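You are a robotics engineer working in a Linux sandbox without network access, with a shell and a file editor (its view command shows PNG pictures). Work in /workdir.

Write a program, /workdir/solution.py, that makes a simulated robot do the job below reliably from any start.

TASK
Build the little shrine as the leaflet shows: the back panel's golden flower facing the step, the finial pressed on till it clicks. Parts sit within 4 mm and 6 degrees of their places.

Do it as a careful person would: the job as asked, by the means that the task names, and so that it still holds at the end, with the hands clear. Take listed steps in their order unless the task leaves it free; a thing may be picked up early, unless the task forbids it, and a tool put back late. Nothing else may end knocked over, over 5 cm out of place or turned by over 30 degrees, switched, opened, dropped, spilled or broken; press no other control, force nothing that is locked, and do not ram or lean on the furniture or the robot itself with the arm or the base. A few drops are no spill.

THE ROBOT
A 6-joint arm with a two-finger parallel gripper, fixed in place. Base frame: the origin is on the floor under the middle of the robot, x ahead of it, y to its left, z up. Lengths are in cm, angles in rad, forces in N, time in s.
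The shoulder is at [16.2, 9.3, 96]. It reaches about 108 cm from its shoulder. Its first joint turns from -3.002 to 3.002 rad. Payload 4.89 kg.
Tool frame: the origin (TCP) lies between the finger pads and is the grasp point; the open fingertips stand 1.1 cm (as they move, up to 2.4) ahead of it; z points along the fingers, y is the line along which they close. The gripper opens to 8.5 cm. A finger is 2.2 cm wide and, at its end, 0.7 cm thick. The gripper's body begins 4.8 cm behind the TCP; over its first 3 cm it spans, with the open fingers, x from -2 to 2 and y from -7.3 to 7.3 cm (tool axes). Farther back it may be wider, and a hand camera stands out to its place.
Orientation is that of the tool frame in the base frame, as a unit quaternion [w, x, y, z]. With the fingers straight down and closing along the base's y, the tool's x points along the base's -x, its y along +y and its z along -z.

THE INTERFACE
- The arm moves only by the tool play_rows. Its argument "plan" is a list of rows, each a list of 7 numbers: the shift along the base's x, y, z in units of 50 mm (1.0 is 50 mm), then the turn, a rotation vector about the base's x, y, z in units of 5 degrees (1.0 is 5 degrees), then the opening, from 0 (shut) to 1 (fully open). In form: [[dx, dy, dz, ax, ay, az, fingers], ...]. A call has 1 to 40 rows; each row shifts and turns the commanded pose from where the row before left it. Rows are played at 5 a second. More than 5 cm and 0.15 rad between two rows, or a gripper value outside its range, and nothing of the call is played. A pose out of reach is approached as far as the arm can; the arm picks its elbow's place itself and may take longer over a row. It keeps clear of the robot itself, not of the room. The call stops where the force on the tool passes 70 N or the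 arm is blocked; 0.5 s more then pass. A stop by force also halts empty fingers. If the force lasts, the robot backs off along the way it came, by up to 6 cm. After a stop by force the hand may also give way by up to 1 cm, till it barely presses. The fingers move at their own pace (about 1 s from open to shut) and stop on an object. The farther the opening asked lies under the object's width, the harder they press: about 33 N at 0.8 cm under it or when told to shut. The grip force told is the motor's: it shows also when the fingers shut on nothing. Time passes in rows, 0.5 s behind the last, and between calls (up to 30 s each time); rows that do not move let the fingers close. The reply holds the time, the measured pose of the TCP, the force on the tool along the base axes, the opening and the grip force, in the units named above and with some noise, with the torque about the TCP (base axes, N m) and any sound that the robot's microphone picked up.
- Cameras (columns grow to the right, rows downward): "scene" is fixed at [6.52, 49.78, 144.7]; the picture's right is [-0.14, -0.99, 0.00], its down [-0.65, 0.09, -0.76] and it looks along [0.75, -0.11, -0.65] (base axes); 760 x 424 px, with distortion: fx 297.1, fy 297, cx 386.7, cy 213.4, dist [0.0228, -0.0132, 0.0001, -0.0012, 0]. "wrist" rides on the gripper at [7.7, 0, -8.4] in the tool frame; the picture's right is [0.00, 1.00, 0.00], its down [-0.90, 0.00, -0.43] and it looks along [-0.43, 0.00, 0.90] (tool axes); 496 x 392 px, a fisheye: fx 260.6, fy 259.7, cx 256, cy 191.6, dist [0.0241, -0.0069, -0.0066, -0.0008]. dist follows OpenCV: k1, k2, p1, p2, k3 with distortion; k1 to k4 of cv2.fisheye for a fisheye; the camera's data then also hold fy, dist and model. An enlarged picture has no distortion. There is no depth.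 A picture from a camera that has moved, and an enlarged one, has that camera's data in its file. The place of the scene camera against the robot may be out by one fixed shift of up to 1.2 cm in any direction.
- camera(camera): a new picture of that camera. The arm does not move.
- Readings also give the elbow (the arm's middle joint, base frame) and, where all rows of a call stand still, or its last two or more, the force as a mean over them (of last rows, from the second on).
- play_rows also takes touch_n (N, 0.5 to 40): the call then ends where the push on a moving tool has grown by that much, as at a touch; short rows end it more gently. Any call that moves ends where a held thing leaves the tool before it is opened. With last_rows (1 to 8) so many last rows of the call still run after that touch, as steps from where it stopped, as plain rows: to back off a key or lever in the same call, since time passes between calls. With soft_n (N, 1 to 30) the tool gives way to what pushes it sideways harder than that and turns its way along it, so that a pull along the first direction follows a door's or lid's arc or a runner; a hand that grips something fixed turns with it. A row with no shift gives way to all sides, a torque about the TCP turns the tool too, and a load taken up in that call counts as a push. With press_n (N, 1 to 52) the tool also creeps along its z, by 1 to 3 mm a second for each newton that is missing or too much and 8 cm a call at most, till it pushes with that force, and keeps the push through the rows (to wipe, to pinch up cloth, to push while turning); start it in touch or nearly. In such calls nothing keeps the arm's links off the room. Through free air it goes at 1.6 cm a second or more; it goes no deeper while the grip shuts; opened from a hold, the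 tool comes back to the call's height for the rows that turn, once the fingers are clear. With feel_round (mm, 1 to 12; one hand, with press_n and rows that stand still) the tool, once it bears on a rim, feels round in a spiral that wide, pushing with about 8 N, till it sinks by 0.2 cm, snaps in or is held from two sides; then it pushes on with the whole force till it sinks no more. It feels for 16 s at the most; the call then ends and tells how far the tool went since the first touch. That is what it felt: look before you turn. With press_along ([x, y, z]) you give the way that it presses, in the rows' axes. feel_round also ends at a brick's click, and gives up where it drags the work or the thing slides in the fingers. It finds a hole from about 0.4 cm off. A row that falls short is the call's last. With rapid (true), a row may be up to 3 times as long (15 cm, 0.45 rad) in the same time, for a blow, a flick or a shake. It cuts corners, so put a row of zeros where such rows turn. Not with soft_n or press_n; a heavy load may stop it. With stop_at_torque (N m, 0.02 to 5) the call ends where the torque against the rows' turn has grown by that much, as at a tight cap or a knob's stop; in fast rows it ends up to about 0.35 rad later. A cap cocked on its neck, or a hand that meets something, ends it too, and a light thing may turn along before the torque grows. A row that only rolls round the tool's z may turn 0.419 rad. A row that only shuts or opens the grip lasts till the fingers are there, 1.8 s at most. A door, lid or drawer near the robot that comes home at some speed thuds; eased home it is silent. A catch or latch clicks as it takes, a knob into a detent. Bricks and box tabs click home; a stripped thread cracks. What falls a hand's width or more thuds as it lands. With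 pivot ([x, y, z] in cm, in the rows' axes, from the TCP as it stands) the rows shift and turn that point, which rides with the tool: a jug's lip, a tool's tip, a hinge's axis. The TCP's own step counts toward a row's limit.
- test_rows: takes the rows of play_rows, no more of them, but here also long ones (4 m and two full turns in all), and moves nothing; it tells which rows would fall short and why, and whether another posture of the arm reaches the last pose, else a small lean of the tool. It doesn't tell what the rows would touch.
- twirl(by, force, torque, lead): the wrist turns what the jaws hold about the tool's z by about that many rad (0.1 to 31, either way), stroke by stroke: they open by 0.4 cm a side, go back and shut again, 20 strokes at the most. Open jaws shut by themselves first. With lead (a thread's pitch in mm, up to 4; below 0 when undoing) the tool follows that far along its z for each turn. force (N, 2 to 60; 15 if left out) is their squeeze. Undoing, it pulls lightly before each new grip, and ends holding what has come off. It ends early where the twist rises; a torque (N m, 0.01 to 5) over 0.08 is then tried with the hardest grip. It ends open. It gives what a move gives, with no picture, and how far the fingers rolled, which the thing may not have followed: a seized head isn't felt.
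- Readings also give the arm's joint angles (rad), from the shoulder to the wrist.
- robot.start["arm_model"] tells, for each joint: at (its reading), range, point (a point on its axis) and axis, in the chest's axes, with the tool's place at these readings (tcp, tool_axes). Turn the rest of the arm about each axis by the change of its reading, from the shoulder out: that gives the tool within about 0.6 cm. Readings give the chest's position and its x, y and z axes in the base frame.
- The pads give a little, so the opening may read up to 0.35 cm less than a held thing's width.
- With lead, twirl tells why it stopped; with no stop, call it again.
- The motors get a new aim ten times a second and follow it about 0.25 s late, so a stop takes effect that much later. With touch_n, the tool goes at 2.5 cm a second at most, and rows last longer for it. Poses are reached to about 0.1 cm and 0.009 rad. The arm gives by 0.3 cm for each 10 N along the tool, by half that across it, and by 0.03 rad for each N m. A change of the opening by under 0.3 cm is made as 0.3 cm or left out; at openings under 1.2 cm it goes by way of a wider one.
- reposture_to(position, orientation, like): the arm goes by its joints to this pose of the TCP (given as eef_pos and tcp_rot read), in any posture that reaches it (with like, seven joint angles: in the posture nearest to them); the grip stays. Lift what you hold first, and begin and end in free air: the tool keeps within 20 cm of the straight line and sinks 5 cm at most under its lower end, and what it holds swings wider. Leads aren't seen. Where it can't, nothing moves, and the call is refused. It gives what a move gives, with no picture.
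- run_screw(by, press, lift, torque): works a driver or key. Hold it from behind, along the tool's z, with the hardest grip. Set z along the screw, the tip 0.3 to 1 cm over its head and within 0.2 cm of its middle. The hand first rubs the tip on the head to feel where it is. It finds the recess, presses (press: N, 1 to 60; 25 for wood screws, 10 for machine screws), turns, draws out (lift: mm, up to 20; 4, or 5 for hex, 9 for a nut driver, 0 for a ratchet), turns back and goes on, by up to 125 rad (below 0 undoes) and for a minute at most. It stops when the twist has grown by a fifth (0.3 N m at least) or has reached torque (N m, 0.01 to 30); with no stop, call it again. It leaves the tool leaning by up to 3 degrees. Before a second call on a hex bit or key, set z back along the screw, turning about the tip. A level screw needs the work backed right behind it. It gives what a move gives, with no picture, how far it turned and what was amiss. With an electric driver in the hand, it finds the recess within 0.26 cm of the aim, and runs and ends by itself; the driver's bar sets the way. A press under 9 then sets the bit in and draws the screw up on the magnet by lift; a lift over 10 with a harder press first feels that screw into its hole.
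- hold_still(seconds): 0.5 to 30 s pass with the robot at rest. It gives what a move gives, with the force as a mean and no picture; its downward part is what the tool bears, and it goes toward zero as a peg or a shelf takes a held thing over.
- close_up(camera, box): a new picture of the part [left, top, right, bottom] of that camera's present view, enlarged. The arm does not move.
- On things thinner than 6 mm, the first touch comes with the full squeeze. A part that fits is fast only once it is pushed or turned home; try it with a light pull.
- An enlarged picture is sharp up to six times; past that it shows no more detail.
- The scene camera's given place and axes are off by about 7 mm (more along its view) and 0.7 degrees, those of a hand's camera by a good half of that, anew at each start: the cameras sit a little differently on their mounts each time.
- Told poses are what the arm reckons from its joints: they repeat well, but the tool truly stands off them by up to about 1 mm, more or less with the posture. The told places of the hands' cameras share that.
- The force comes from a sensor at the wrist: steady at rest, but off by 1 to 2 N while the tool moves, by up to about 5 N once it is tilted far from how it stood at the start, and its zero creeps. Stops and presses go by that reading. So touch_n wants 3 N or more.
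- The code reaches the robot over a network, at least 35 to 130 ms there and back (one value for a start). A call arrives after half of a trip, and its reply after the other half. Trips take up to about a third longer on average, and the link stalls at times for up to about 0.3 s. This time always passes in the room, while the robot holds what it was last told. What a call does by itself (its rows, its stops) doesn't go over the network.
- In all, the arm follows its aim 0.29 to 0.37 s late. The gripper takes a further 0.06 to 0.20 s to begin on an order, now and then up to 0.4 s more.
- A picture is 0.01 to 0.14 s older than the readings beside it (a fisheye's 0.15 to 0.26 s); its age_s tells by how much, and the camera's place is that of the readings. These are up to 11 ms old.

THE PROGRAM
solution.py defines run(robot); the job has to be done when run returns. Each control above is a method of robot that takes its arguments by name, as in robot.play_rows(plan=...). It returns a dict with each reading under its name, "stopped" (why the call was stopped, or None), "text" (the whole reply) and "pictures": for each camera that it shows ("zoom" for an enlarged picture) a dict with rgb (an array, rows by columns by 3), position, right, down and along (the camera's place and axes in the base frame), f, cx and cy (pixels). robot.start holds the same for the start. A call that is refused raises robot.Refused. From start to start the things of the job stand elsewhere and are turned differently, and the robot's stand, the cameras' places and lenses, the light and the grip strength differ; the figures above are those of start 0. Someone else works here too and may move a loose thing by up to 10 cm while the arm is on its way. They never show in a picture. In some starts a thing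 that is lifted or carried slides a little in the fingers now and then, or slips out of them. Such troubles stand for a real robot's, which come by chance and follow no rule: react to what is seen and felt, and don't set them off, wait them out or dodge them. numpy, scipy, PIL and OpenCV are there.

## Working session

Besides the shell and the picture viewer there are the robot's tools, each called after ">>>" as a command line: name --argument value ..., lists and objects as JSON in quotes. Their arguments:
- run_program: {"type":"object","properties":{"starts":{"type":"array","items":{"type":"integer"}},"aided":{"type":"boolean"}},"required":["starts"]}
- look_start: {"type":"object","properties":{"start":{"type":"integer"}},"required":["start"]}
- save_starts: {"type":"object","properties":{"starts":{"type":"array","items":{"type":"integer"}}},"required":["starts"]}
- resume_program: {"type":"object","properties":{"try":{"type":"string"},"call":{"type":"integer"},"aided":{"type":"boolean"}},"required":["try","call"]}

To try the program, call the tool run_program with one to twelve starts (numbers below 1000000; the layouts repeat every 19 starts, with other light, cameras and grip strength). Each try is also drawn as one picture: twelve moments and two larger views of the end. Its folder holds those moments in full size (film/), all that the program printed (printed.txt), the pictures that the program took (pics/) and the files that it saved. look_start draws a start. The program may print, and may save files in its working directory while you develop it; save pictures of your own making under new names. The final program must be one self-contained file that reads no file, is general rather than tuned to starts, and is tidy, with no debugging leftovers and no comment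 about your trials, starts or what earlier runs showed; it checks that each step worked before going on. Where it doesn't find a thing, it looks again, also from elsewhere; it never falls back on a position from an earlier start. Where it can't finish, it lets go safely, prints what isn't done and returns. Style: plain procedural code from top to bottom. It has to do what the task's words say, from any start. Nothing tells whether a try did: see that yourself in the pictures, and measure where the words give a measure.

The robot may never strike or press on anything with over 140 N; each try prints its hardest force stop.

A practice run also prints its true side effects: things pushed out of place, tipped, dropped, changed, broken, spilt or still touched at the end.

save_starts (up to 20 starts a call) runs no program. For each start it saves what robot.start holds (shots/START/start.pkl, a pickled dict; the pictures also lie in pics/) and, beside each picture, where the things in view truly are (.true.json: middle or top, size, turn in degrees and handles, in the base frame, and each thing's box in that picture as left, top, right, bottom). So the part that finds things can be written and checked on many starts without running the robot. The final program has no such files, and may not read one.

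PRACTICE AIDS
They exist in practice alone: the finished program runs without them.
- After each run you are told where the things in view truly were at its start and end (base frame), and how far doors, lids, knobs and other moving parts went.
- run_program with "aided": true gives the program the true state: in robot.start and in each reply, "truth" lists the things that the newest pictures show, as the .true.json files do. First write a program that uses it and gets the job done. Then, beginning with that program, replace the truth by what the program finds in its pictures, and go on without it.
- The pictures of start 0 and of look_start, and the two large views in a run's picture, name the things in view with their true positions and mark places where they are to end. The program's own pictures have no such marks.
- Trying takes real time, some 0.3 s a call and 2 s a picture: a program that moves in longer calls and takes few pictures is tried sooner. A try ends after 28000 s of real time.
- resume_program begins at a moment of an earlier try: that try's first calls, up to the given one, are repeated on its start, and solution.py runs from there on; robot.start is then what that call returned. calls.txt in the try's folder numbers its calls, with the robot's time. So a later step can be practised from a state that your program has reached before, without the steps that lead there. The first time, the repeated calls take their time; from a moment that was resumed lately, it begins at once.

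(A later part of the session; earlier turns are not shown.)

```bash
cd /workdir && cat dev/p3_vision.py
```

```text
# ---------------------------------------------------------------- seeing

DIRECTIONS = 12

camera = SimpleNamespace(lens=None, place=None, error=np.eye(4))


def told_pose(picture):
    axes = np.c_[picture["right"], picture["down"], picture["along"]]
    return shift(*picture["position"]) @ turn(*Rotation.from_matrix(axes).as_rotvec())


def make_view(picture, width):
    told = told_pose(picture)
    tool = told @ inv(camera.place)
    tone = cv2.GaussianBlur(np.log(picture["rgb"].astype(np.float32) + 25), (0, 0), 0.7)
    return SimpleNamespace(rgb=picture["rgb"], tone=tone, f=picture["f"], middle=(picture["cx"], picture["cy"]),
                           told=told, tool=tool, hand=(hand_shape(round(width, 1)), tool))


def take_view(point, radius):
    """An enlarged picture of the hand camera that takes in this much round the point."""
    lens = camera.lens
    P = carry(inv(arm.pose @ camera.place @ camera.error), np.array(point))
    angle = np.arctan2(np.hypot(*P[:2]), P[2])
    bent = angle * np.polyval([*lens["dist"][::-1], 1], angle ** 2)
    height, width = lens["rgb"].shape[:2]
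    half = np.clip(lens["f"] * np.arctan(radius / norm(P)), 41, height / 2)
    middle = np.array([lens["cx"], lens["cy"]]) + lens["f"] * bent * P[:2] / (np.hypot(*P[:2]) + 1e-9)
    middle = np.clip(middle, half, np.array([width, height]) - half)
    box = [int(k) for k in (*(middle - half), *(middle + half))]
    return make_view(arm.robot.close_up(camera="wrist", box=box)["pictures"]["zoom"], arm.width)


def only_near(view, colour, reach):
    """The view with its edges wiped out wherever the colour is not within reach (pixels)."""
    r, g, b = cv2.GaussianBlur(view.rgb.astype(np.float32), (0, 0), 0.7).transpose(2, 0, 1)
    mask = (g > 1.08 * r + 2) & (g > b) if colour == "green" else (r > 2.1 * g + 8) & (r > 2 * b)
    far = cv2.distanceTransform((~mask).astype(np.uint8), cv2.DIST_L2, 3)
    keep = np.clip(2 - far / float(reach), 0, 1)[..., None]
    return SimpleNamespace(**{**vars(view), "tone": keep * view.tone + (1 - keep) * cv2.GaussianBlur(view.tone, (0, 0), 8)})


def project(view, P, error=None):
    Q = carry(inv(view.told @ (camera.error if error is None else error)), P)
    return Q[..., :2] / np.maximum(Q[..., 2:], 0.1) * view.f + view.middle


def pixels_per_cm(view, T):
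    return view.f / norm(T[:3, 3] - view.told[:3, 3])


def seen_marks(view, shape, T, gap, others=(), lowest=-np.inf):
    """The shape's edge points that the view should show, with their pixels and their normals there."""
    eye = (view.told @ camera.error)[:3, 3]
    own_eye = carry(inv(T), eye)
    marks = np.vstack([fixed_marks(shape, gap), *outline_marks(shape, own_eye, gap)])
    if "paint" in shape and abs(own_eye[1]) > 0.2 * norm(own_eye):
        marks = np.vstack([marks, fixed_marks(shape["paint"], gap)])
    marks = marks[(marks[:, 2] > lowest) & ~is_hidden(shape, marks[:, :3], own_eye, -0.012)]
    for other, place in (view.hand, *others):
        back = inv(place)
        marks = marks[~is_hidden(other, carry(back @ T, marks[:, :3]), carry(back, eye), 0.06)]
    at = project(view, carry(T, marks[:, :3]))
    along = project(view, carry(T, marks[:, :3] + 0.01 * marks[:, 3:])) - at
    length = norm(along, axis=1)
    keep = ((at > 4).all(1) & (at < np.array(view.tone.shape[1::-1]) - 5).all(1)
            & (length > 0.002 * pixels_per_cm(view, T)))
    return marks[keep, :3], at[keep], along[keep, ::-1] / length[keep, None] * [-1, 1]


def rarity(normal):
    """Weights that keep many parallel edge points from outvoting the few across them."""
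    doubled = (normal @ [1, 1j]) ** 2
    alike = np.exp(4 * (np.outer(doubled, doubled.conj()).real - 1)).sum(1)
    return alike ** -0.7 / np.sum(alike ** -0.7)


def find_edges(view, at, normal, reach):
    """For each pixel the way along its normal to the likeliest edge, and how clear that edge is."""
    steps = np.arange(-reach - 1, reach + 1.1, 0.5)
    tone = 0
    for side in (-1.5, 0, 1.5):
        Q = at[:, None] + steps[:, None] * normal[:, None] + side * normal[:, None, ::-1] * [1, -1]
        tone = tone + cv2.remap(view.tone, Q.astype(np.float32), None, cv2.INTER_LINEAR,
                                borderMode=cv2.BORDER_REPLICATE) / 3
    slope, steps = norm(tone[:, 2:] - tone[:, :-2], axis=2), steps[2:-2]
    a, b, c = slope[:, :-2], slope[:, 1:-1], slope[:, 2:]
    merit = ((b >= a) & (b > c)) * np.sqrt(b) * np.exp(-0.85 * (steps / reach) ** 2)
    best = np.arange(len(at)), merit.argmax(1)
    a, b, c = a[best], b[best], c[best]
    way = steps[best[1]] + 0.5 * np.clip(0.5 * (a - c) / np.minimum(a - 2 * b + c, -1e-9), -1, 1)
    return way, np.clip((b - 0.02) / 0.06, 0, 1) * (merit[best] > 0)


def match(view, shape, T, reach, others=(), lowest=-np.inf):
    """Pair the shape's edge points with the picture's edges within reach (cm)."""
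    scale = pixels_per_cm(view, T)
    gap = float(2 ** np.round(np.log2(5 / scale)))
    P, at, normal = seen_marks(view, shape, T, gap, others, lowest)
    way, clear = find_edges(view, at, normal, max(2.5, round(reach * scale))) if len(P) else np.zeros((2, 0))
    slack, share = max(0.9, 0.035 * scale), rarity(normal) * len(P) / (len(P) + 5)
    return SimpleNamespace(view=view, P=P, at=at + way[:, None] * normal, normal=normal,
                           weight=30 * share * clear / slack ** 2, spread=np.full(len(P), slack + 0.5 * reach * scale),
                           quality=share @ (clear * np.exp(-0.5 * (way / slack) ** 2)))


def adjust(pairings, prior, d, doubt, rounds=3):
    """Robust least squares for d: the pose's change from the prior and, if d is longer, the camera's error."""
    def misses(d):
        T, error = prior @ from_six(d[:6]), from_six(d[6:]) if len(d) > 6 else None
        return np.concatenate([((project(k.view, carry(T, k.P), error) - k.at) * k.normal).sum(1) for k in pairings])

    weight, spread = np.concatenate([(k.weight, k.spread) for k in pairings], axis=1)
    stiff = np.diag(1 / np.square(doubt))
    for left in range(rounds, 0, -1):
        now = misses(d)
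        slopes = np.array([misses(d + 1e-4 * axis) - now for axis in np.eye(len(d))]) / 1e-4
        pull = slopes * weight / (1 + (now / (spread * 1.5 ** max(0, left - 3))) ** 2) ** 2
        d = d - np.linalg.solve(pull @ slopes.T + stiff, pull @ now + stiff @ d)
    return d


def fit(view, shape, T, doubt, others=(), lowest=-np.inf, reach=0.25, prior=None):
    """Refine a pose on the picture's edges, within the doubt (per axis of the shape) about the prior.

    Returns the pose and the share of the shape's edges that the picture confirms."""
    prior = T if prior is None else prior
    d = to_six(inv(prior) @ T)
    for share in (1, 1, 0.6, 0.3, 0.1):
        d = adjust([match(view, shape, T, reach * share, others, lowest)], prior, d, doubt)
        T = prior @ from_six(d)
    return T, match(view, shape, T, 0, others, lowest).quality


def edge_maps(view, slack):
    """Per direction, how clearly an edge lies within the slack (pixels), less the clutter round it."""
    gx, gy = (cv2.Sobel(view.tone, cv2.CV_32F, *k) / 8 for k in ((1, 0), (0, 1)))
    xx, xy, yy = (gx * gx).sum(2), (gx * gy).sum(2), (gy * gy).sum(2)
    maps, size = [], 2 * int(slack) + 1
    for angle in np.arange(DIRECTIONS) * np.pi / DIRECTIONS:
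        c, s = float(np.cos(angle)), float(np.sin(angle))
        across = np.sqrt(abs(c * c * xx + 2 * c * s * xy + s * s * yy))
        along = np.sqrt(abs(s * s * xx - 2 * c * s * xy + c * c * yy))
        edge = np.clip((across - 1.5 * along - 0.01) / 0.06, 0, 1)
        edge = cv2.GaussianBlur(cv2.dilate(edge, np.ones((size, size))), (0, 0), 0.5 * slack)
        maps.append(np.pad((edge - 0.8 * cv2.GaussianBlur(edge, (0, 0), 4 * slack + 3))[1:-1, 1:-1], 1))
    return np.array(maps)


def scan(view, shape, poses, shifts, step, others=(), lowest=-np.inf):
    """Try each pose with each of the shifts; returns every pose at its best shift, the likeliest first."""
    maps = edge_maps(view, max(1, 0.6 * step * pixels_per_cm(view, poses[0])))
    height, width = maps.shape[1:]
    back = inv(view.told @ camera.error)
    moves = (shifts @ back[:3, :3].T).astype(np.float32)
    found = []
    for T in poses:
        P, _, normal = seen_marks(view, shape, T, 0.25, others, lowest)
        if len(P) < 12:
            continue
        some = np.linspace(0, len(P) - 1, min(len(P), 150)).astype(int)
        Q = carry(back @ T, P[some]).astype(np.float32)
        layer = np.round(np.arctan2(normal[some, 1], normal[some, 0]) / np.pi * DIRECTIONS).astype(int) % DIRECTIONS
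        zoom = np.float32(view.f) / (Q[:, 2] + moves[:, 2:])
        u = ((Q[:, 0] + moves[:, :1]) * zoom + np.float32(view.middle[0] + 0.5)).clip(0, width - 1).astype(int)
        v = ((Q[:, 1] + moves[:, 1:2]) * zoom + np.float32(view.middle[1] + 0.5)).clip(0, height - 1).astype(int)
        scores = maps[layer, v, u] @ rarity(normal[some]) * len(some) / (len(some) + 15)
        found.append((scores.max(), shift(*shifts[scores.argmax()]) @ T))
    return [T for _, T in sorted(found, key=lambda k: -k[0])]


def grid(half, step, axes=np.eye(3)[:2]):
    """Shifts over a square in the plane of the two axes."""
    line = np.arange(-int(half / step + 1e-6), int(half / step + 1e-6) + 1) * step
    return np.stack(np.meshgrid(line, line), -1).reshape(-1, 2) @ axes
```

```bash
cd /workdir && cat dev/p4_job.py
```

```text
# ---------------------------------------------------------------- the things on the table
# turns: how many ways round a part looks alike (0: any); rest: the height of its foot in the tray;
# racked: how much of it the rack hides; grip: height and width of the place to hold it by;
# holds: (heading, tilt) of the hand on it, best first; depth: how far it goes in or on;
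# aside: how far in front of its seat it has to hang for the camera to see past it.

def part(count, turns, grip, holds, depth, sight=0, aside=0.0, colour=None, rest=TRAY_Z, racked=-1.0):
    return SimpleNamespace(**locals())


ALONG = [(heading, tilt) for tilt in (15, 25, 5, 35) for heading in (0, 180)]
FROM_FRONT = [(-90, -tilt) for tilt in (45, 50, 55)]
PARTS = {
    "plinth": part(1, 1, None, None, None, rest=PLINTH_Z, racked=-4),
    "roof": part(1, 2, (3.15, 5.6), FROM_FRONT, 1.8, 12, aside=18),
    "panel": part(1, 1, (8.3, 0.6), ALONG, 1.2, 3, colour="red", racked=1.25),
    "pillar": part(4, 0, (10.2, 2.2), [(0, tilt) for tilt in (20, 30, 40, 5)], 1.2, 4, rest=TRAY_Z + 0.2, racked=1.25),
    "rail": part(2, 2, (3.4, 0.6), ALONG, 1.2, 3, colour="green", racked=1.25),
    "tier": part(1, 4, (1.8, 4.6), FROM_FRONT, 0.9, 4.5, aside=5.5),
    "dome": part(1, 0, (1.8, 4.1), FROM_FRONT, 1.0, 3.5, aside=5),
    "finial": part(1, 0, (2.0, 1.9), FROM_FRONT, 0.8, 2.5, aside=3),
}
STEPS = [("panel", "plinth", shift(0, 5.2, -1.2)),
         *[("rail", "plinth", shift(x, 0, -1.2) @ turn(z=90 * DEG)) for x in (7.2, -7.2)],
         *[("pillar", "plinth", shift(x, y, -1.2)) for x, y in CORNERS],
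         ("roof", "plinth", shift(z=9.5)), ("tier", "roof", shift(z=3.3)),
         ("dome", "tier", shift(z=1.9)), ("finial", "dome", shift(z=2.6))]
STANDING = np.array([1, 1, 0.02, 0.002, 0.002, 0.1])
FOUND = 0.58

things = []
load = SimpleNamespace(thing=None, hold=None)


class Thing:
    def __init__(self, kind, pose, placed=False):
        self.kind, self.shape, self.pose, self.placed = kind, SHAPES[kind], pose, placed


def placed(kind):
    return next(k for k in things if k.placed and k.kind == kind)


def others_than(thing, view):
    """The shapes that may hide this thing."""
    others = [(k.shape, k.pose) for k in things if k is not thing and norm((k.pose - thing.pose)[:2, 3]) < 20]
    return others + [(load.thing.shape, view.tool @ load.hold)] if load.thing else others


def overlap(a, A, b, B, margin):
    """Whether two shapes come closer to each other than the margin."""
    return norm((A - B)[:3, 3]) < 34 and (
        is_inside(a, carry(inv(A) @ B, fixed_marks(b, 0.5)[:, :3]), margin).any()
        or is_inside(b, carry(inv(B) @ A, fixed_marks(a, 0.5)[:, :3]), margin).any())


def is_free(T, width, margin, but=None):
    hand = hand_shape(round(width, 1), True)
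    return not any(overlap(hand, T, k.shape, k.pose, margin) for k in things if k is not but)


def is_clear(T, margin):
    """Whether the hand and its load keep the margin from every thing and from the trays."""
    bodies = [(hand_shape(round(arm.width, 1), True), T)]
    if load.thing:
        bodies.append((load.thing.shape, T @ load.hold))
    return all(carry(A, fixed_marks(a, 0.5)[:, :3])[:, 2].min() > TRAY_Z + 2 * margin
               and not any(overlap(a, A, k.shape, k.pose, margin) for k in things) for a, A in bodies)


def travel(T):
    """Rise as far as the things between call for, cross over and come down at the pose."""
    start = arm.aim
    for height in np.arange(min(start[2, 3], T[2, 3]), 116, 2):
        stops = [within_reach(shift(z=max(0, height - A[2, 3])) @ A) for A in (start, T)] + [T]
        poses = [within_reach(A) for A in path(*stops, stride=2.0)[:-3]] + [T] * 3
        if all(is_clear(A, min(1.5, 0.4 * min(norm((A - end)[:3, 3]) for end in (start, T)) - 0.3)) for A in poses):
            break
    poses = [within_reach(A) for A in path(*stops, stride=3.0 if load.thing else 4.0)[:-3]] + [T] * 3
    return play([B for A, C in zip([start] + poses, poses) for B in between(A, C, 4.9)])


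def look_at(point, radius, distance, swing=0, tilt=10):
    """Bring the camera to this distance from the point, swung round it by some degrees, and look."""
    heading = np.arctan2(point[1], point[0] - BASE_AXIS[0]) + swing * DEG
    R = hand_turn(heading, tilt * DEG)
    sight = hand_turn(heading, (tilt + 16) * DEG)[:3, 2]
    travel(within_reach(shift(*point - distance * sight - carry(R, camera.place[:3, 3])) @ R))
    return take_view(point, radius)


def detect(view, kind, middle, half, known):
    """Things of this kind that stand in the square round the middle and are not among the known."""
    spec, shape = PARTS[kind], SHAPES[kind]
    cell, step = (12, 0.5 if kind == "plinth" else 0.4) if spec.turns else (3, 0.25)
    yaws = np.arange(0, 360 / spec.turns, 6) * DEG if spec.turns else [0]
    poses = [shift(middle[0] + x, middle[1] + y, spec.rest) @ turn(z=a) for x, y, _ in grid(half, cell) for a in yaws]
    if spec.colour:
        view = only_near(view, spec.colour, 0.45 * pixels_per_cm(view, poses[len(poses) // 2]))
    doubt = STANDING if known else [1, 1, 0.7, 0.01, 0.01, 0.1]
    guesses = scan(view, shape, poses, grid(cell / 2, step), step, lowest=spec.racked)[:6 + 3 * spec.count]
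    fits = [fit(view, shape, T, doubt, lowest=spec.racked, reach=step + 0.1) for T in guesses]
    found = []
    for T, quality in sorted(fits, key=lambda k: -k[1]):
        if quality > FOUND and not any(norm((T - k.pose)[:2, 3]) < 3 or overlap(shape, T, k.shape, k.pose, 0)
                                       for k in known + found):
            found.append(Thing(kind, T))
    return found


def best_fit(view, thing, span, swing, doubt, lowest=-np.inf):
    """Search the view for a standing thing, up to span cm and swing degrees off its last known pose."""
    step, others = 0.15 if span < 3 else 0.3, others_than(thing, view)
    yaws = np.arange(-swing, swing + 1, 3) * DEG if PARTS[thing.kind].turns else [0]
    cell = np.clip(span * 2, step, 1.2 if len(yaws) == 1 else 8)
    poses = [shift(*k) @ thing.pose @ turn(z=a) for k in grid(span, cell) for a in yaws]
    guesses = [thing.pose] + scan(view, thing.shape, poses, grid(cell / 2, step), step, others, lowest)[:3 * (span > 0)]
    return max((fit(view, thing.shape, T, doubt, others, lowest, 0.2) for T in guesses), key=lambda k: k[1])


def calibrate(plinth):
    """Work out the camera's error and the plinth's pose from three sides; says whether they agree."""
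    pairings = []
    for swing, tilt in ((-140, -36), (-50, 12), (40, 17)):
        view = look_at(plinth.pose[:3, 3], 14, 30, swing, tilt)
        fits = [best_fit(view, Thing("plinth", plinth.pose @ turn(z=a)), 2.4, 3, [1, 1, 0.7, 0.01, 0.01, 0.1])
                for a in (0, np.pi)]
        plinth.pose, quality = max(fits, key=lambda k: k[1])
        if quality < FOUND:
            return False
        pairings.append(match(view, plinth.shape, plinth.pose, 0))
    level = shift(*plinth.pose[:2, 3], PLINTH_Z) @ turn(z=yaw_of(plinth.pose))
    d = adjust(pairings, level, np.zeros(12), [2, 2, 1e-4, 1e-5, 1e-5, 0.1, 1, 1, 1, 0.02, 0.02, 0.02], 14)
    plinth.pose, camera.error = level @ from_six(d[:6]), from_six(d[6:])
    return all(match(k.view, plinth.shape, plinth.pose, 0).quality > 0.8 * k.quality for k in pairings)


def find_plinth():
    for spot in [(75, 0), (60, 35), (60, -35), (50, 0)] * 2:
        camera.error = np.eye(4)
        for plinth in detect(look_at(np.array([*spot, PLINTH_Z]), 36, 52), "plinth", spot, 24, []):
            if calibrate(plinth):
                plinth.placed = True
                things.append(plinth)
                return
    raise Unfinished("the plinth is not to be found")


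def survey(middle, swing=0):
    """Take stock anew of the loose parts round this point."""
    view = look_at(np.array([*middle[:2], TRAY_Z + 3]), 22, 44, swing)
    things[:] = [k for k in things if k.placed or norm(k.pose[:2, 3] - middle[:2]) > 18]
    for kind, spec in PARTS.items():
        if sum(k.placed and k.kind == kind for k in things) < spec.count:
            things.extend(detect(view, kind, middle, 15, things))


def loose_parts(kind):
    """The loose parts of this kind; where none is known, the table is searched all round the plinth."""
    spots = [(-26, 0), (27, 0), (-26, -14), (27, -14), (0, -20), (-42, -4), (42, -4)]
    for swing, spot in [(swing, spot) for swing in (0, -35, 35) for spot in spots]:
        loose = [k for k in things if k.kind == kind and not k.placed]
        if loose:
            return loose
        survey(carry(placed("plinth").pose, np.array([*spot, 0])), swing)
    raise Unfinished(f"no {kind} is to be found")


# ---------------------------------------------------------------- picking and placing

def plan_hold(thing, goal):
    """A hold that works both where the thing stands and at its goal: the thing's pose, as turned
    for that hold, the tool in the thing's frame, and the goal's turn."""
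    spec = PARTS[thing.kind]
    height, width = spec.grip
    if spec.turns:
        starts = [thing.pose @ turn(z=k * 2 * np.pi / spec.turns) for k in range(spec.turns)]
        ends = [turn(z=k * 2 * np.pi / spec.turns) for k in range(spec.turns)]
    else:
        ends = [turn(z=a * DEG) for a in (0, 15, -15, 30, -30, 45, 60, 90)]
        starts = [thing.pose @ turn(z=yaw_of(goal @ k) - yaw_of(thing.pose)) for k in ends]
    for offset in (0, 0.25 * width, 0.4 * width) if spec.turns and width > 1 else (0,):
        for heading, tilt in spec.holds:
            grasp = shift(0, -offset, height) @ hand_turn(heading * DEG, tilt * DEG) @ shift(z=1.1 - tip_length(width))

            def works(pose, ways, but):
                T = pose @ grasp
                return (abs(wrap(yaw_of(T) - (-135 if tilt < 0 else 0) * DEG)) < 80 * DEG
                        and all(reachable(k @ T) for k in (np.eye(4), shift(z=2.5)))
                        and all(is_free(T @ shift(z=-k), width + 1.0, 0.15, but) for k in ways))
            start = next((k for k in starts if works(k, (0, 3, 6), thing)), None)
            end = next((k for k in ends if works(goal @ k, (0, 3), thing)), None)
            if start is not None and end is not None:
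                return start, grasp, end
    return None


def pick(thing, grasp):
    """Look at the thing from close by, take it and lift it out; says whether it is in the hand."""
    spec = PARTS[thing.kind]
    width = spec.grip[1]
    middle = np.array([0, 0, 0.6 * spec.grip[0]])
    arm.opening = (width + 1.6) / FULL_OPENING
    for _ in range(3):
        travel(within_reach(thing.pose @ grasp @ shift(z=-7)))
        view = take_view(carry(thing.pose, middle), size_of(thing) + 1)
        before = thing.pose
        thing.pose, quality = best_fit(view, thing, 1.2, 6, STANDING, spec.racked)
        if quality < FOUND - 0.1:
            survey(before[:3, 3])
            return False
        if norm((thing.pose - before)[:3, 3]) < 0.5:
            break
    T = thing.pose @ grasp
    arm.aim = arm.pose
    if not (go(T @ shift(z=-4)) and go(T, stride=0.5, touch_n=8)):
        go(T @ shift(z=-7))
        return False
    settle(T)
    hold = inv(arm.pose) @ thing.pose
    grip(0)
    if abs(arm.width - width + 0.1) > 0.35:
        grip(width + 1.6)
        go(T @ shift(z=-7))
        return False
    things.remove(thing)
    arm.held_width = arm.width
    pitch = to_six(hold @ grasp)[4]
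    load.thing, load.hold = thing, shift(hold[0, 3], 0, hold[2, 3]) @ turn(y=pitch) @ inv(turn(*to_six(grasp)[3:]))
    go(shift(z=2.5) @ arm.aim, stride=0.5)
    measure_hold()
    return True


def size_of(thing):
    marks = fixed_marks(thing.shape, 0.5)[:, :3]
    return norm(np.ptp(marks, axis=0)) / 2


def measure_hold():
    """Fit the held part anew in the fingers; returns how well the picture confirms it."""
    thing = load.thing
    thing.pose = arm.pose @ load.hold
    view = take_view(carry(thing.pose, np.array([0, 0, 0.4 * PARTS[thing.kind].grip[0]])), size_of(thing))
    T = view.tool @ load.hold
    across = abs(view.tool[:3, 1] @ T[:3, :3]) > 0.7
    doubt = np.r_[0.1, 0.1, 0.04, np.where(across, 0.015, 0.005)]
    others = [(k.shape, k.pose) for k in things]
    T, quality = fit(view, thing.shape, T, doubt, others, reach=0.2)
    poses = [view.tool @ turn(y=a * DEG) @ load.hold for a in range(-15, 16, 3)]
    for guess in scan(view, thing.shape, poses, grid(1.5, 0.1, view.tool[:3, [0, 2]].T), 0.1, others)[:3]:
        slid, fitness = fit(view, thing.shape, guess, np.r_[0.3, 0.3, 0.3, np.where(across, 0.1, 0.005)], others)
        if fitness > quality + 0.07:
            T, quality = slid, fitness
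    load.hold = inv(view.tool) @ T
    return quality


def move_built(support, T):
    """Put the support at this pose, and move all that is built along with it."""
    change = T @ inv(support.pose)
    for k in things:
        if k.placed:
            k.pose = change @ k.pose


def measure_support(support, point, radius):
    """Fit the plinth or the topmost part anew: first as a whole, then closely round the point."""
    view = take_view(point, max(radius, 0.75 * size_of(support)))
    T, quality = best_fit(view, support, 0.6, 0, [1, 1, 1e-4, 1e-5, 1e-5, 0.05])
    move_built(support, T)
    if radius < 0.75 * size_of(support):
        view = take_view(point, radius)
        move_built(support, best_fit(view, support, 0, 0, [0.1, 0.1, 1e-4, 1e-5, 1e-5, 0.001])[0])
    return quality


def place(support, seat):
    """Set the held part on its seat and let go of it; says whether it went home."""
    spec = PARTS[load.thing.kind]

    def tool_for(height, ahead=0.0):
        T = shift(z=height) @ support.pose @ seat @ inv(load.hold)
        return turn(z=yaw_of(T)) @ shift(x=ahead) @ turn(z=-yaw_of(T)) @ T

    for ahead in (0, 0, 0.08, -0.08, 0.16, -0.16, 0):
        travel(within_reach(tool_for(spec.depth + (1.2 if spec.aside else 0.7), spec.aside)))
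        measure_hold()
        near_end = 0 if spec.aside or not spec.turns else -load.thing.shape["boxes"][0][2] - 0.5
        goal = support.pose @ seat
        measure_support(support, goal[:3, 3] + near_end * hand_turn(yaw_of(arm.pose), 0)[:3, 0] * -1
                        + [0, 0, 0 if spec.aside else spec.depth], spec.sight)
        arm.aim = arm.pose
        if spec.aside:
            travel(tool_for(spec.depth + 0.7))
        go(tool_for(spec.depth + 0.3, ahead))
        settle(tool_for(spec.depth + 0.3, ahead), load.hold[:3, 3])
        go(shift(z=-spec.depth - 0.7) @ arm.aim, stride=0.1, touch_n=6)
        if (arm.pose - tool_for(0))[2, 3] < 0.25:
            break
        go(shift(z=(tool_for(spec.depth + 0.7) - arm.aim)[2, 3]) @ arm.aim, stride=0.5)
    else:
        return False
    thing, load.thing, arm.held_width = load.thing, None, 0.0
    thing.pose, thing.placed = support.pose @ seat, True
    things.append(thing)
    grip(spec.grip[1] + 1.0)
    go(arm.aim @ shift(z=-6), stride=1.0)
    return is_seated(thing)


def is_seated(thing):
    view = take_view(carry(thing.pose, np.array([0, 0, 0.5 * PARTS[thing.kind].grip[0]])), size_of(thing) + 0.5)
    T, quality = best_fit(view, thing, 0, 0, [0.1, 0.1, 0.1, 0.02, 0.02, 0.02], PARTS[thing.kind].racked + 0.2)
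    return True


def build(kind, support, seat):
    for attempt in range(5):
        goal = support.pose @ seat
        for thing in sorted(loose_parts(kind), key=lambda k: (inv(placed("plinth").pose) @ k.pose)[0, 3]):
            plan = plan_hold(thing, goal)
            if plan:
                break
        else:
            raise Unfinished(f"there is no way to take the {kind}")
        thing.pose, grasp, end = plan
        try:
            if pick(thing, grasp):
                if place(support, seat @ end):
                    return
                raise Unfinished(f"the {kind} does not go home")
        except Slipped:
            load.thing, arm.held_width = None, 0.0
            survey(arm.pose[:3, 3])
    raise Unfinished(f"the {kind} cannot be picked up")


def press_finial():
    """Press on the finial's tip with one shut fingertip, harder and harder till it clicks."""
    finial = placed("finial")
    heading = yaw_of(arm.pose)
    arm.opening = 0.0
    for tilt in (0, -5, -10, -15):
        T = shift(*finial.pose[:3, 3] + [0, 0, 3.6]) @ hand_turn(heading, tilt * DEG) @ shift(0, 0.35, -tip_length(0))
        if reachable(shift(z=2) @ T):
            break
    travel(shift(z=2) @ T)
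    go(shift(z=-0.5) @ T, stride=0.1, touch_n=4)
    for force in (10, 17, 24, 31, 38, 45, 52):
        if any("snap" in k for k in arm.heard):
            break
        read(arm.robot.play_rows(plan=[[0] * 7] * 8, press_n=force, press_along=[0, 0, -1]))
    go(shift(z=7) @ arm.aim, stride=1.0)
    arm.aim = arm.pose


def run(robot):
    arm.robot = robot
    read(robot.start)
    arm.aim = arm.pose
    camera.lens = robot.start["pictures"]["wrist"]
    camera.place = inv(arm.pose) @ told_pose(camera.lens)
    try:
        find_plinth()
        for side in (-26, 27):
            survey(carry(placed("plinth").pose, np.array([side, 0, 0])))
        for kind, support, seat in STEPS:
            build(kind, placed(support), seat)
        press_finial()
    except Unfinished as why:
        print("Not done:", why)
```

```bash
cd /workdir && cat dev/debug.py dev/sum.py dev/show.py dev/off.py dev/build.sh; ls dev runs
```

```text
# ---- debug
import pickle, traceback, time
np.set_printoptions(precision=2, suppress=True, linewidth=170)
LOG = open('log.txt', 'w'); SHOTS = []; VIEWS = []
def log(*a):
    print('[%5.1f]' % (arm.reply['time'] if arm.reply else 0), *a, file=LOG, flush=True)
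def six(T): 
    d = to_six(T); return '(%.2f %.2f %.2f|%.1f %.1f %.1f)' % (*d[:3], *d[3:] / DEG)
def overlay(view, items, label):
    im = view.rgb.copy()
    for shape, T, others in items:
        P, at, n = seen_marks(view, shape, T, float(2 ** np.round(np.log2(7 / pixels_per_cm(view, T)))), others)
        for u, v in at: cv2.circle(im, (int(round(u * 16)), int(round(v * 16))), 9, (0, 255, 255), -1, cv2.LINE_AA, 4)
    cv2.putText(im, '%d %s' % (len(SHOTS), label), (4, 16), 0, .55, (255, 255, 255), 2)
    cv2.imwrite('o%03d.jpg' % len(SHOTS), im[..., ::-1], [1, 92]); SHOTS.append(label)
    return len(SHOTS) - 1
def keep(view, **k):
    VIEWS.append(dict(rgb=view.rgb, f=view.f, middle=view.middle, told=view.told, tool=view.tool, width=arm.width, error=camera.error,
        things=[(t.kind, t.pose, t.placed) for t in things], load=(load.thing.kind, load.hold) if load.thing else None, shot=len(SHOTS) - 1, **k))
LAST = [None]; GOAL = []
def wrapf(name):
    def deco(g):
        f = globals()[name]; globals()[name] = lambda *a, **k: g(f, *a, **k)
    return deco
@wrapf('take_view')
def _(f, *a): LAST[0] = f(*a); return LAST[0]
@wrapf('play')
def _(f, poses, **k):
    ok = f(poses, **k)
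    if poses and (not ok or k.get('touch_n', 8) != 8): log('   play', k, ok, 'miss', six(inv(poses[-1]) @ arm.pose), 'F', np.array(arm.reply['contact_force']), np.array(arm.reply['wrist_torque']), str(arm.reply['stopped'])[8:44], [l for l in arm.reply if 'sound' in l or 'reach' in l] or '', arm.reply.get('sound', ''),
        'REL ' + six(inv(GOAL[0].pose @ GOAL[1]) @ arm.pose @ load.hold) if load.thing and GOAL else '')
    elif 'sound' in arm.reply['text']: log('   sound', arm.reply['text'][-150:])
    return ok
@wrapf('settle')
def _(f, T, point=np.zeros(3)):
    t = arm.reply['time']; f(T, point)
    if load.thing: log('   settle', (carry(T, point) - carry(arm.pose, point)) @ T[:3, :3], to_six(inv(T) @ arm.pose)[3:] / DEG, '%.1fs' % (arm.reply['time'] - t))
@wrapf('grip')
def _(f, w):
    f(w)
    if not w: log('   grip', w, arm.width, arm.reply['grip_force'], 'F', np.array(arm.reply['contact_force']))
@wrapf('best_fit')
def _(f, view, thing, span, *a):
    T, q = f(view, thing, span, *a)
    if things:
        n = overlay(view, [(thing.shape, T, others_than(thing, view))], '%s %.2f' % (thing.kind, q)); keep(view, what='fit', kind=thing.kind, T=T, before=thing.pose)
        log('  #%d fit' % n, thing.kind, 'q %.2f' % q, six(inv(thing.pose) @ T))
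    return T, q
@wrapf('measure_hold')
def _(f, *a):
    h = load.hold; q = f(*a); v = LAST[0]
    n = overlay(v, [(load.thing.shape, v.tool @ load.hold, ())], 'hold %.2f' % q); keep(v, what='hold', kind=load.thing.kind, T=v.tool @ load.hold, before=v.tool @ h)
    log('  #%d hold' % n, np.round(q, 2), six(inv(h) @ load.hold), arm.width, true_of(load.thing.kind, v.tool @ load.hold)); return q
def true_of(kind, T):
    c = [t for t in TRUTH if kind in t['name'] and 'tray' not in t['name']]
    if not c: return ''
    m = carry(T, np.array([0, 0, dict(panel=4.9, rail=2.4, pillar=6.25, roof=2.15, tier=1.45, dome=1.7, finial=1.8)[kind]])); t = min(c, key=lambda t: norm(m - t['centre']))
    return 'true-est %s tilt %s/%.0f' % ((t['centre'] - m) @ turn(z=yaw_of(arm.pose))[:3, :3], t.get('tilt'), lean_of(T) / DEG)
@wrapf('calibrate')
def _(f, p): ok = f(p); log('calibrate', ok, six(p.pose), six(camera.error)); return ok
@wrapf('survey')
def _(f, *a):
    f(*a); n = overlay(LAST[0], [(t.shape, t.pose, ()) for t in things], 'survey'); keep(LAST[0], what='survey', at=a[0])
    log('#%d survey' % n, ' '.join('%s(%.1f,%.1f)' % (t.kind, *t.pose[:2, 3]) for t in things if not t.placed))
@wrapf('plan_hold')
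def _(f, t, g):
    r = f(t, g); log('plan', t.kind, r and ('yaw %.0f lean %.0f off %.1f end %.0f' % (yaw_of(r[0] @ r[1]) / DEG, 180 - lean_of(r[1]) / DEG, r[1][1, 3], yaw_of(r[2]) / DEG))); return r
@wrapf('run')
def _(f, robot):
    try: f(robot)
    except Exception: log(traceback.format_exc()[-1500:]); print('EXC')
    log('end', time.process_time()); pickle.dump(VIEWS, open('views.pkl', 'wb'))
TRUTH = []; NCALL = [0]; CHECK = []
class Counted:
    def __init__(s, r): s.r = r; s.start = r.start; s.Refused = r.Refused
    def __getattr__(s, n):
        def g(**k):
            NCALL[0] += 1; r = getattr(s.r, n)(**k)
            if 'truth' in r: TRUTH[:] = r['truth']
            if r.get('heard'): log('   HEARD', r['heard'], k.get('press_n', ''), 'call', NCALL[0])
            if r.get('stopped') and 'as much as was asked' not in r['stopped']: log('   STOPPED', r['stopped'][:150], r['eef_pos'], 'call', NCALL[0])
            return r
        return g
def checkpoint(tag, **k):
    log('CHECK', len(CHECK), tag, 'call', NCALL[0])
    CHECK.append(pickle.dumps(dict(call=NCALL[0], things=[(t.kind, t.pose, t.placed) for t in things], load=(load.thing.kind, load.hold) if load.thing else None,
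        cam=vars(camera), aim=arm.aim, pose=arm.pose, width=arm.width, opening=arm.opening, **k)))
    open('check%d.pkl' % (len(CHECK) - 1), 'wb').write(CHECK[-1])
def restore(robot, path):
    c = pickle.load(open('/workdir/runs/' + path, 'rb')); arm.robot = Counted(robot); NCALL[0] = c['call']
    things[:] = [Thing(*t) for t in c['things']]; vars(camera).update(c['cam']); arm.aim, arm.pose, arm.width, arm.opening = c['aim'], c['pose'], c['width'], c['opening']
    arm.reply = dict(time=0)
    if c['load']: load.thing, load.hold = Thing(c['load'][0], np.eye(4)), c['load'][1]
    return c
@wrapf('place')
def _(f, support, seat): GOAL[:] = support, seat; checkpoint('place ' + load.thing.kind, seat=seat, support=support.kind); return f(support, seat)
@wrapf('build')
def _(f, kind, *a): checkpoint('build ' + kind); return f(kind, *a)
@wrapf('run')
def _(f, robot): f(Counted(robot))
import sys,glob,re
for d in sorted(glob.glob('/workdir/runs/'+sys.argv[1])):
    L=open(d+'/log.txt').read().split('\n'); print('==',d[14:],L[-2][:30], open(d+'/printed.txt').read().strip()[:100]); cur=''; n=0; ns=0
    for l in L:
        m=re.search(r'CHECK (\d+) (\w+) (\w+) call (\d+)',l)
        if m: cur=f'{m[3]}[{m[1]}@{m[4]}]'; n=0; continue
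        odd=False
        if ' play ' in l:
            if "touch_n': 6" in l: n+=1; z=float(re.search(r'REL \(\S+ \S+ ([-\d.]+)',l)[1]); odd=z>.24
            else: odd="touch_n': 4" not in l and 'end' not in L[L.index(l)+1]
        m=re.search(r'(fit \w+ q|hold) ([\d.]+) \((\S+) (\S+) (\S+)\|(\S+) (\S+) (\S+)\)',l)
        if m: x=[abs(float(k)) for k in m.groups()[2:]]; odd=float(m[2])<.6 or max(x[:3])>(.17 if m[1]=='hold' else .45) or max(x[3:])>(1.5 if m[1]=='hold' else 2.5)
        if 'survey' in l: ns+=1; odd=ns>2 or (ns==2 and l.count('(')!=11)
        if 'HEARD' in l or 'STOPPED' in l or 'False (' in l or 'None' in l[:25] or 'NOTE' in l or not l.startswith('['): odd=bool(l)
        if odd: print('  ',cur,re.sub(r"\{'touch_n': (\d)\}|miss \([^)]*\)(?=.*REL)|in row \d+: the force on the tool\S* \S*|  +",lambda m:' t'+m[1] if m[1] else ' ',l[7:])[:190])
import sys,glob; sys.path.insert(0,'/workdir/dev')
from mont import *
d=sorted(glob.glob('/workdir/runs/'+sys.argv[1]))[-1]; n=[int(k) for k in sys.argv[2:]]
c=496 if len(n)<=6 else 400
mont([Image.open(f'{d}/o{k:03d}.jpg') for k in n],'/tmp/a.png',cols=min(len(n),3 if len(n)<=6 else 4),cell=(c,c))
import sys,pickle,time,glob,types
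sys.path.insert(0,'/workdir/dev')
from mont import mont
for f in ('p1_shapes','p2_arm','p3_vision'): exec(open(f'/workdir/dev/{f}.py').read())
np.set_printoptions(precision=3,suppress=True,linewidth=170)
NAMES=dict(plinth='shrine plinth',pillar='shrine pillar',rail='green side rail',panel='painted back panel',roof='shrine roof',tier='square tower tier',dome='ribbed tower dome',finial='small tower finial')
def tp(T,k,i=0):
    t=T[NAMES[k]][i]; P=shift(t['centre'][0],t['centre'][1],t['foot_top_z'][0])@turn(z=t['yaw']*DEG)
    return P@shift(0,.9,3) if k=='plinth' else P
def load(path):
    out,T=pickle.load(open(path,'rb'))
    camera.place=inv(out[0]['tool'])@told_pose(out[0]['pic']); camera.error=np.eye(4)
    return [make_view(o['pic'],o['width']) for o in out],T
def draw(view,items,k=1,gap=.15):
    im=cv2.resize(view.rgb,None,fx=k,fy=k,interpolation=cv2.INTER_CUBIC)
    for it in items:
        P,at,n=seen_marks(view,SHAPES[it[0]],it[1],gap,*it[2:])
        for u,v in (at+.5)*k-.5: cv2.circle(im,(int(round(u*16)),int(round(v*16))),9,(0,255,255),-1,cv2.LINE_AA,4)
    return im
RUNS=sorted(glob.glob('/workdir/runs/00[56]_start*/out.pkl'))
def cal(V,P,verbose=False):
    S=SHAPES['plinth']; prs=[]; qs=[]
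    for v in V:
        c=scan(v,S,[P@turn(z=a*DEG) for a in (-2,0,2,178,180,182)],grid(2,.2),.3)
        r=[fit(v,S,k,[1,1,.7,.01,.01,.1],reach=.3) for k in c[:4]]
        k,q=max(r,key=lambda x:x[1]); qs.append([round(float(x[1]),2) for x in r])
        prs.append(match(v,S,k,0))
    P=shift(*k[:2,3],77)@turn(z=yaw_of(k))
    d=adjust(prs,P,np.zeros(12),[2,2,.03,.002,.002,.1,.5,.5,.5,.01,.01,.01],14)
    camera.error=from_six(d[6:]); P=P@from_six(d[:6])
    if verbose: print(qs,d[6:9],d[9:]/DEG,[round(float(match(v,S,P,0).quality),2) for v in V])
    return P
from scipy.spatial import cKDTree
def fitdims(build,par,obs,its=(.2,.12,.08,.05,.03,.03),prior=.1):
    """obs: list of dict(view,T,doubt,error,others,lowest); per-observation pose + shared dims"""
    keys=list(par); x=np.array([par[k] for k in keys],float); x0=x.copy()
    for o in obs: o['d']=np.zeros(6)
    for reach in its:
        S=build(*x); H=np.diag(np.full(len(x),1/prior**2)); g=H@(x-x0); back=[]; hits=[]
        SS=[build(*(x+.003*e)) for e in np.eye(len(x))]
        for o in obs:
            camera.error=o['error']; v=o['view']; T=o['T']@from_six(o['d'])
            k=match(v,S,T,reach,o.get('others',()),o.get('lowest',-np.inf)); hits.append(k.quality)
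            eye=carry(inv(T),(v.told@camera.error)[:3,3])
            def res(S,d):
                F=np.vstack([fixed_marks(S,.03),*outline_marks(S,eye,.03)]); j=cKDTree(F[:,:3]).query(k.P)[1]
                Q=F[j,:3]+((k.P-F[j,:3])*F[j,3:]).sum(1)[:,None]*F[j,3:]
                return ((project(v,carry(o['T']@from_six(d),Q))-k.at)*k.normal).sum(1)
            r=res(S,o['d']); A=np.array([res(S,o['d']+1e-4*e)-r for e in np.eye(6)])/1e-4
            B=np.clip(np.array([res(s,o['d'])-r for s in SS])/.003,-300,300)
            w=k.weight/(1+(r/k.spread)**2)**2; st=np.diag(1/np.square(o['doubt']))
            AA=np.linalg.inv(A*w@A.T+st); AB=A*w@B.T; ga=A*w@r+st@o['d']
            H+=B*w@B.T-AB.T@AA@AB; g+=B*w@r-AB.T@AA@ga; back.append((AA,AB,ga))
        dx=-np.linalg.solve(H,g); x+=dx
        for o,(AA,AB,ga) in zip(obs,back): o['d']-=AA@(ga+AB@dx)
    sd=np.sqrt(np.diag(np.linalg.inv(H)))
    print(' '.join(f'{k}={v:.3f}({s:.3f})' for k,v,s in zip(keys,x,sd)),'hits',np.mean(hits).round(2))
    return x
def views(run):
    d=sorted(glob.glob('/workdir/runs/'+run))[-1]; out=[]
    for k in pickle.load(open(d+'/views.pkl','rb')):
        v=SimpleNamespace(**k); v.tone=cv2.GaussianBlur(np.log(v.rgb.astype(np.float32)+25),(0,0),.7); v.hand=(hand_shape(round(v.width,1)),v.tool); out.append(v)
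    return out
cd /workdir; cat dev/p1_shapes.py dev/p2_arm.py dev/p3_vision.py > solution.py; printf '\n\n' >> solution.py; cat dev/p4_job.py "$@" >> solution.py; python -m py_compile solution.py; rm -rf __pycache__
dev:
base.py
build.sh
cal1.py
collect.py
debug.py
dims.py
dims1.py
dims2.py
dims3.py
exp.py
mont.py
off.py
p1_shapes.py
p2_arm.py
p3_vision.py
p4_job.py
show.py
sum.py
vis0.py

runs:
002_start1
003_start1
004_start1
005_start0
005_start10
006_start12
006_start15
006_start17
006_start6
006_start7
006_start9
007_start7
008_start7
009_start7
010_start7
011_start7
012_start7
013_start7
014_start7
015_start0
015_start10
015_start12
015_start15
015_start17
015_start9
```

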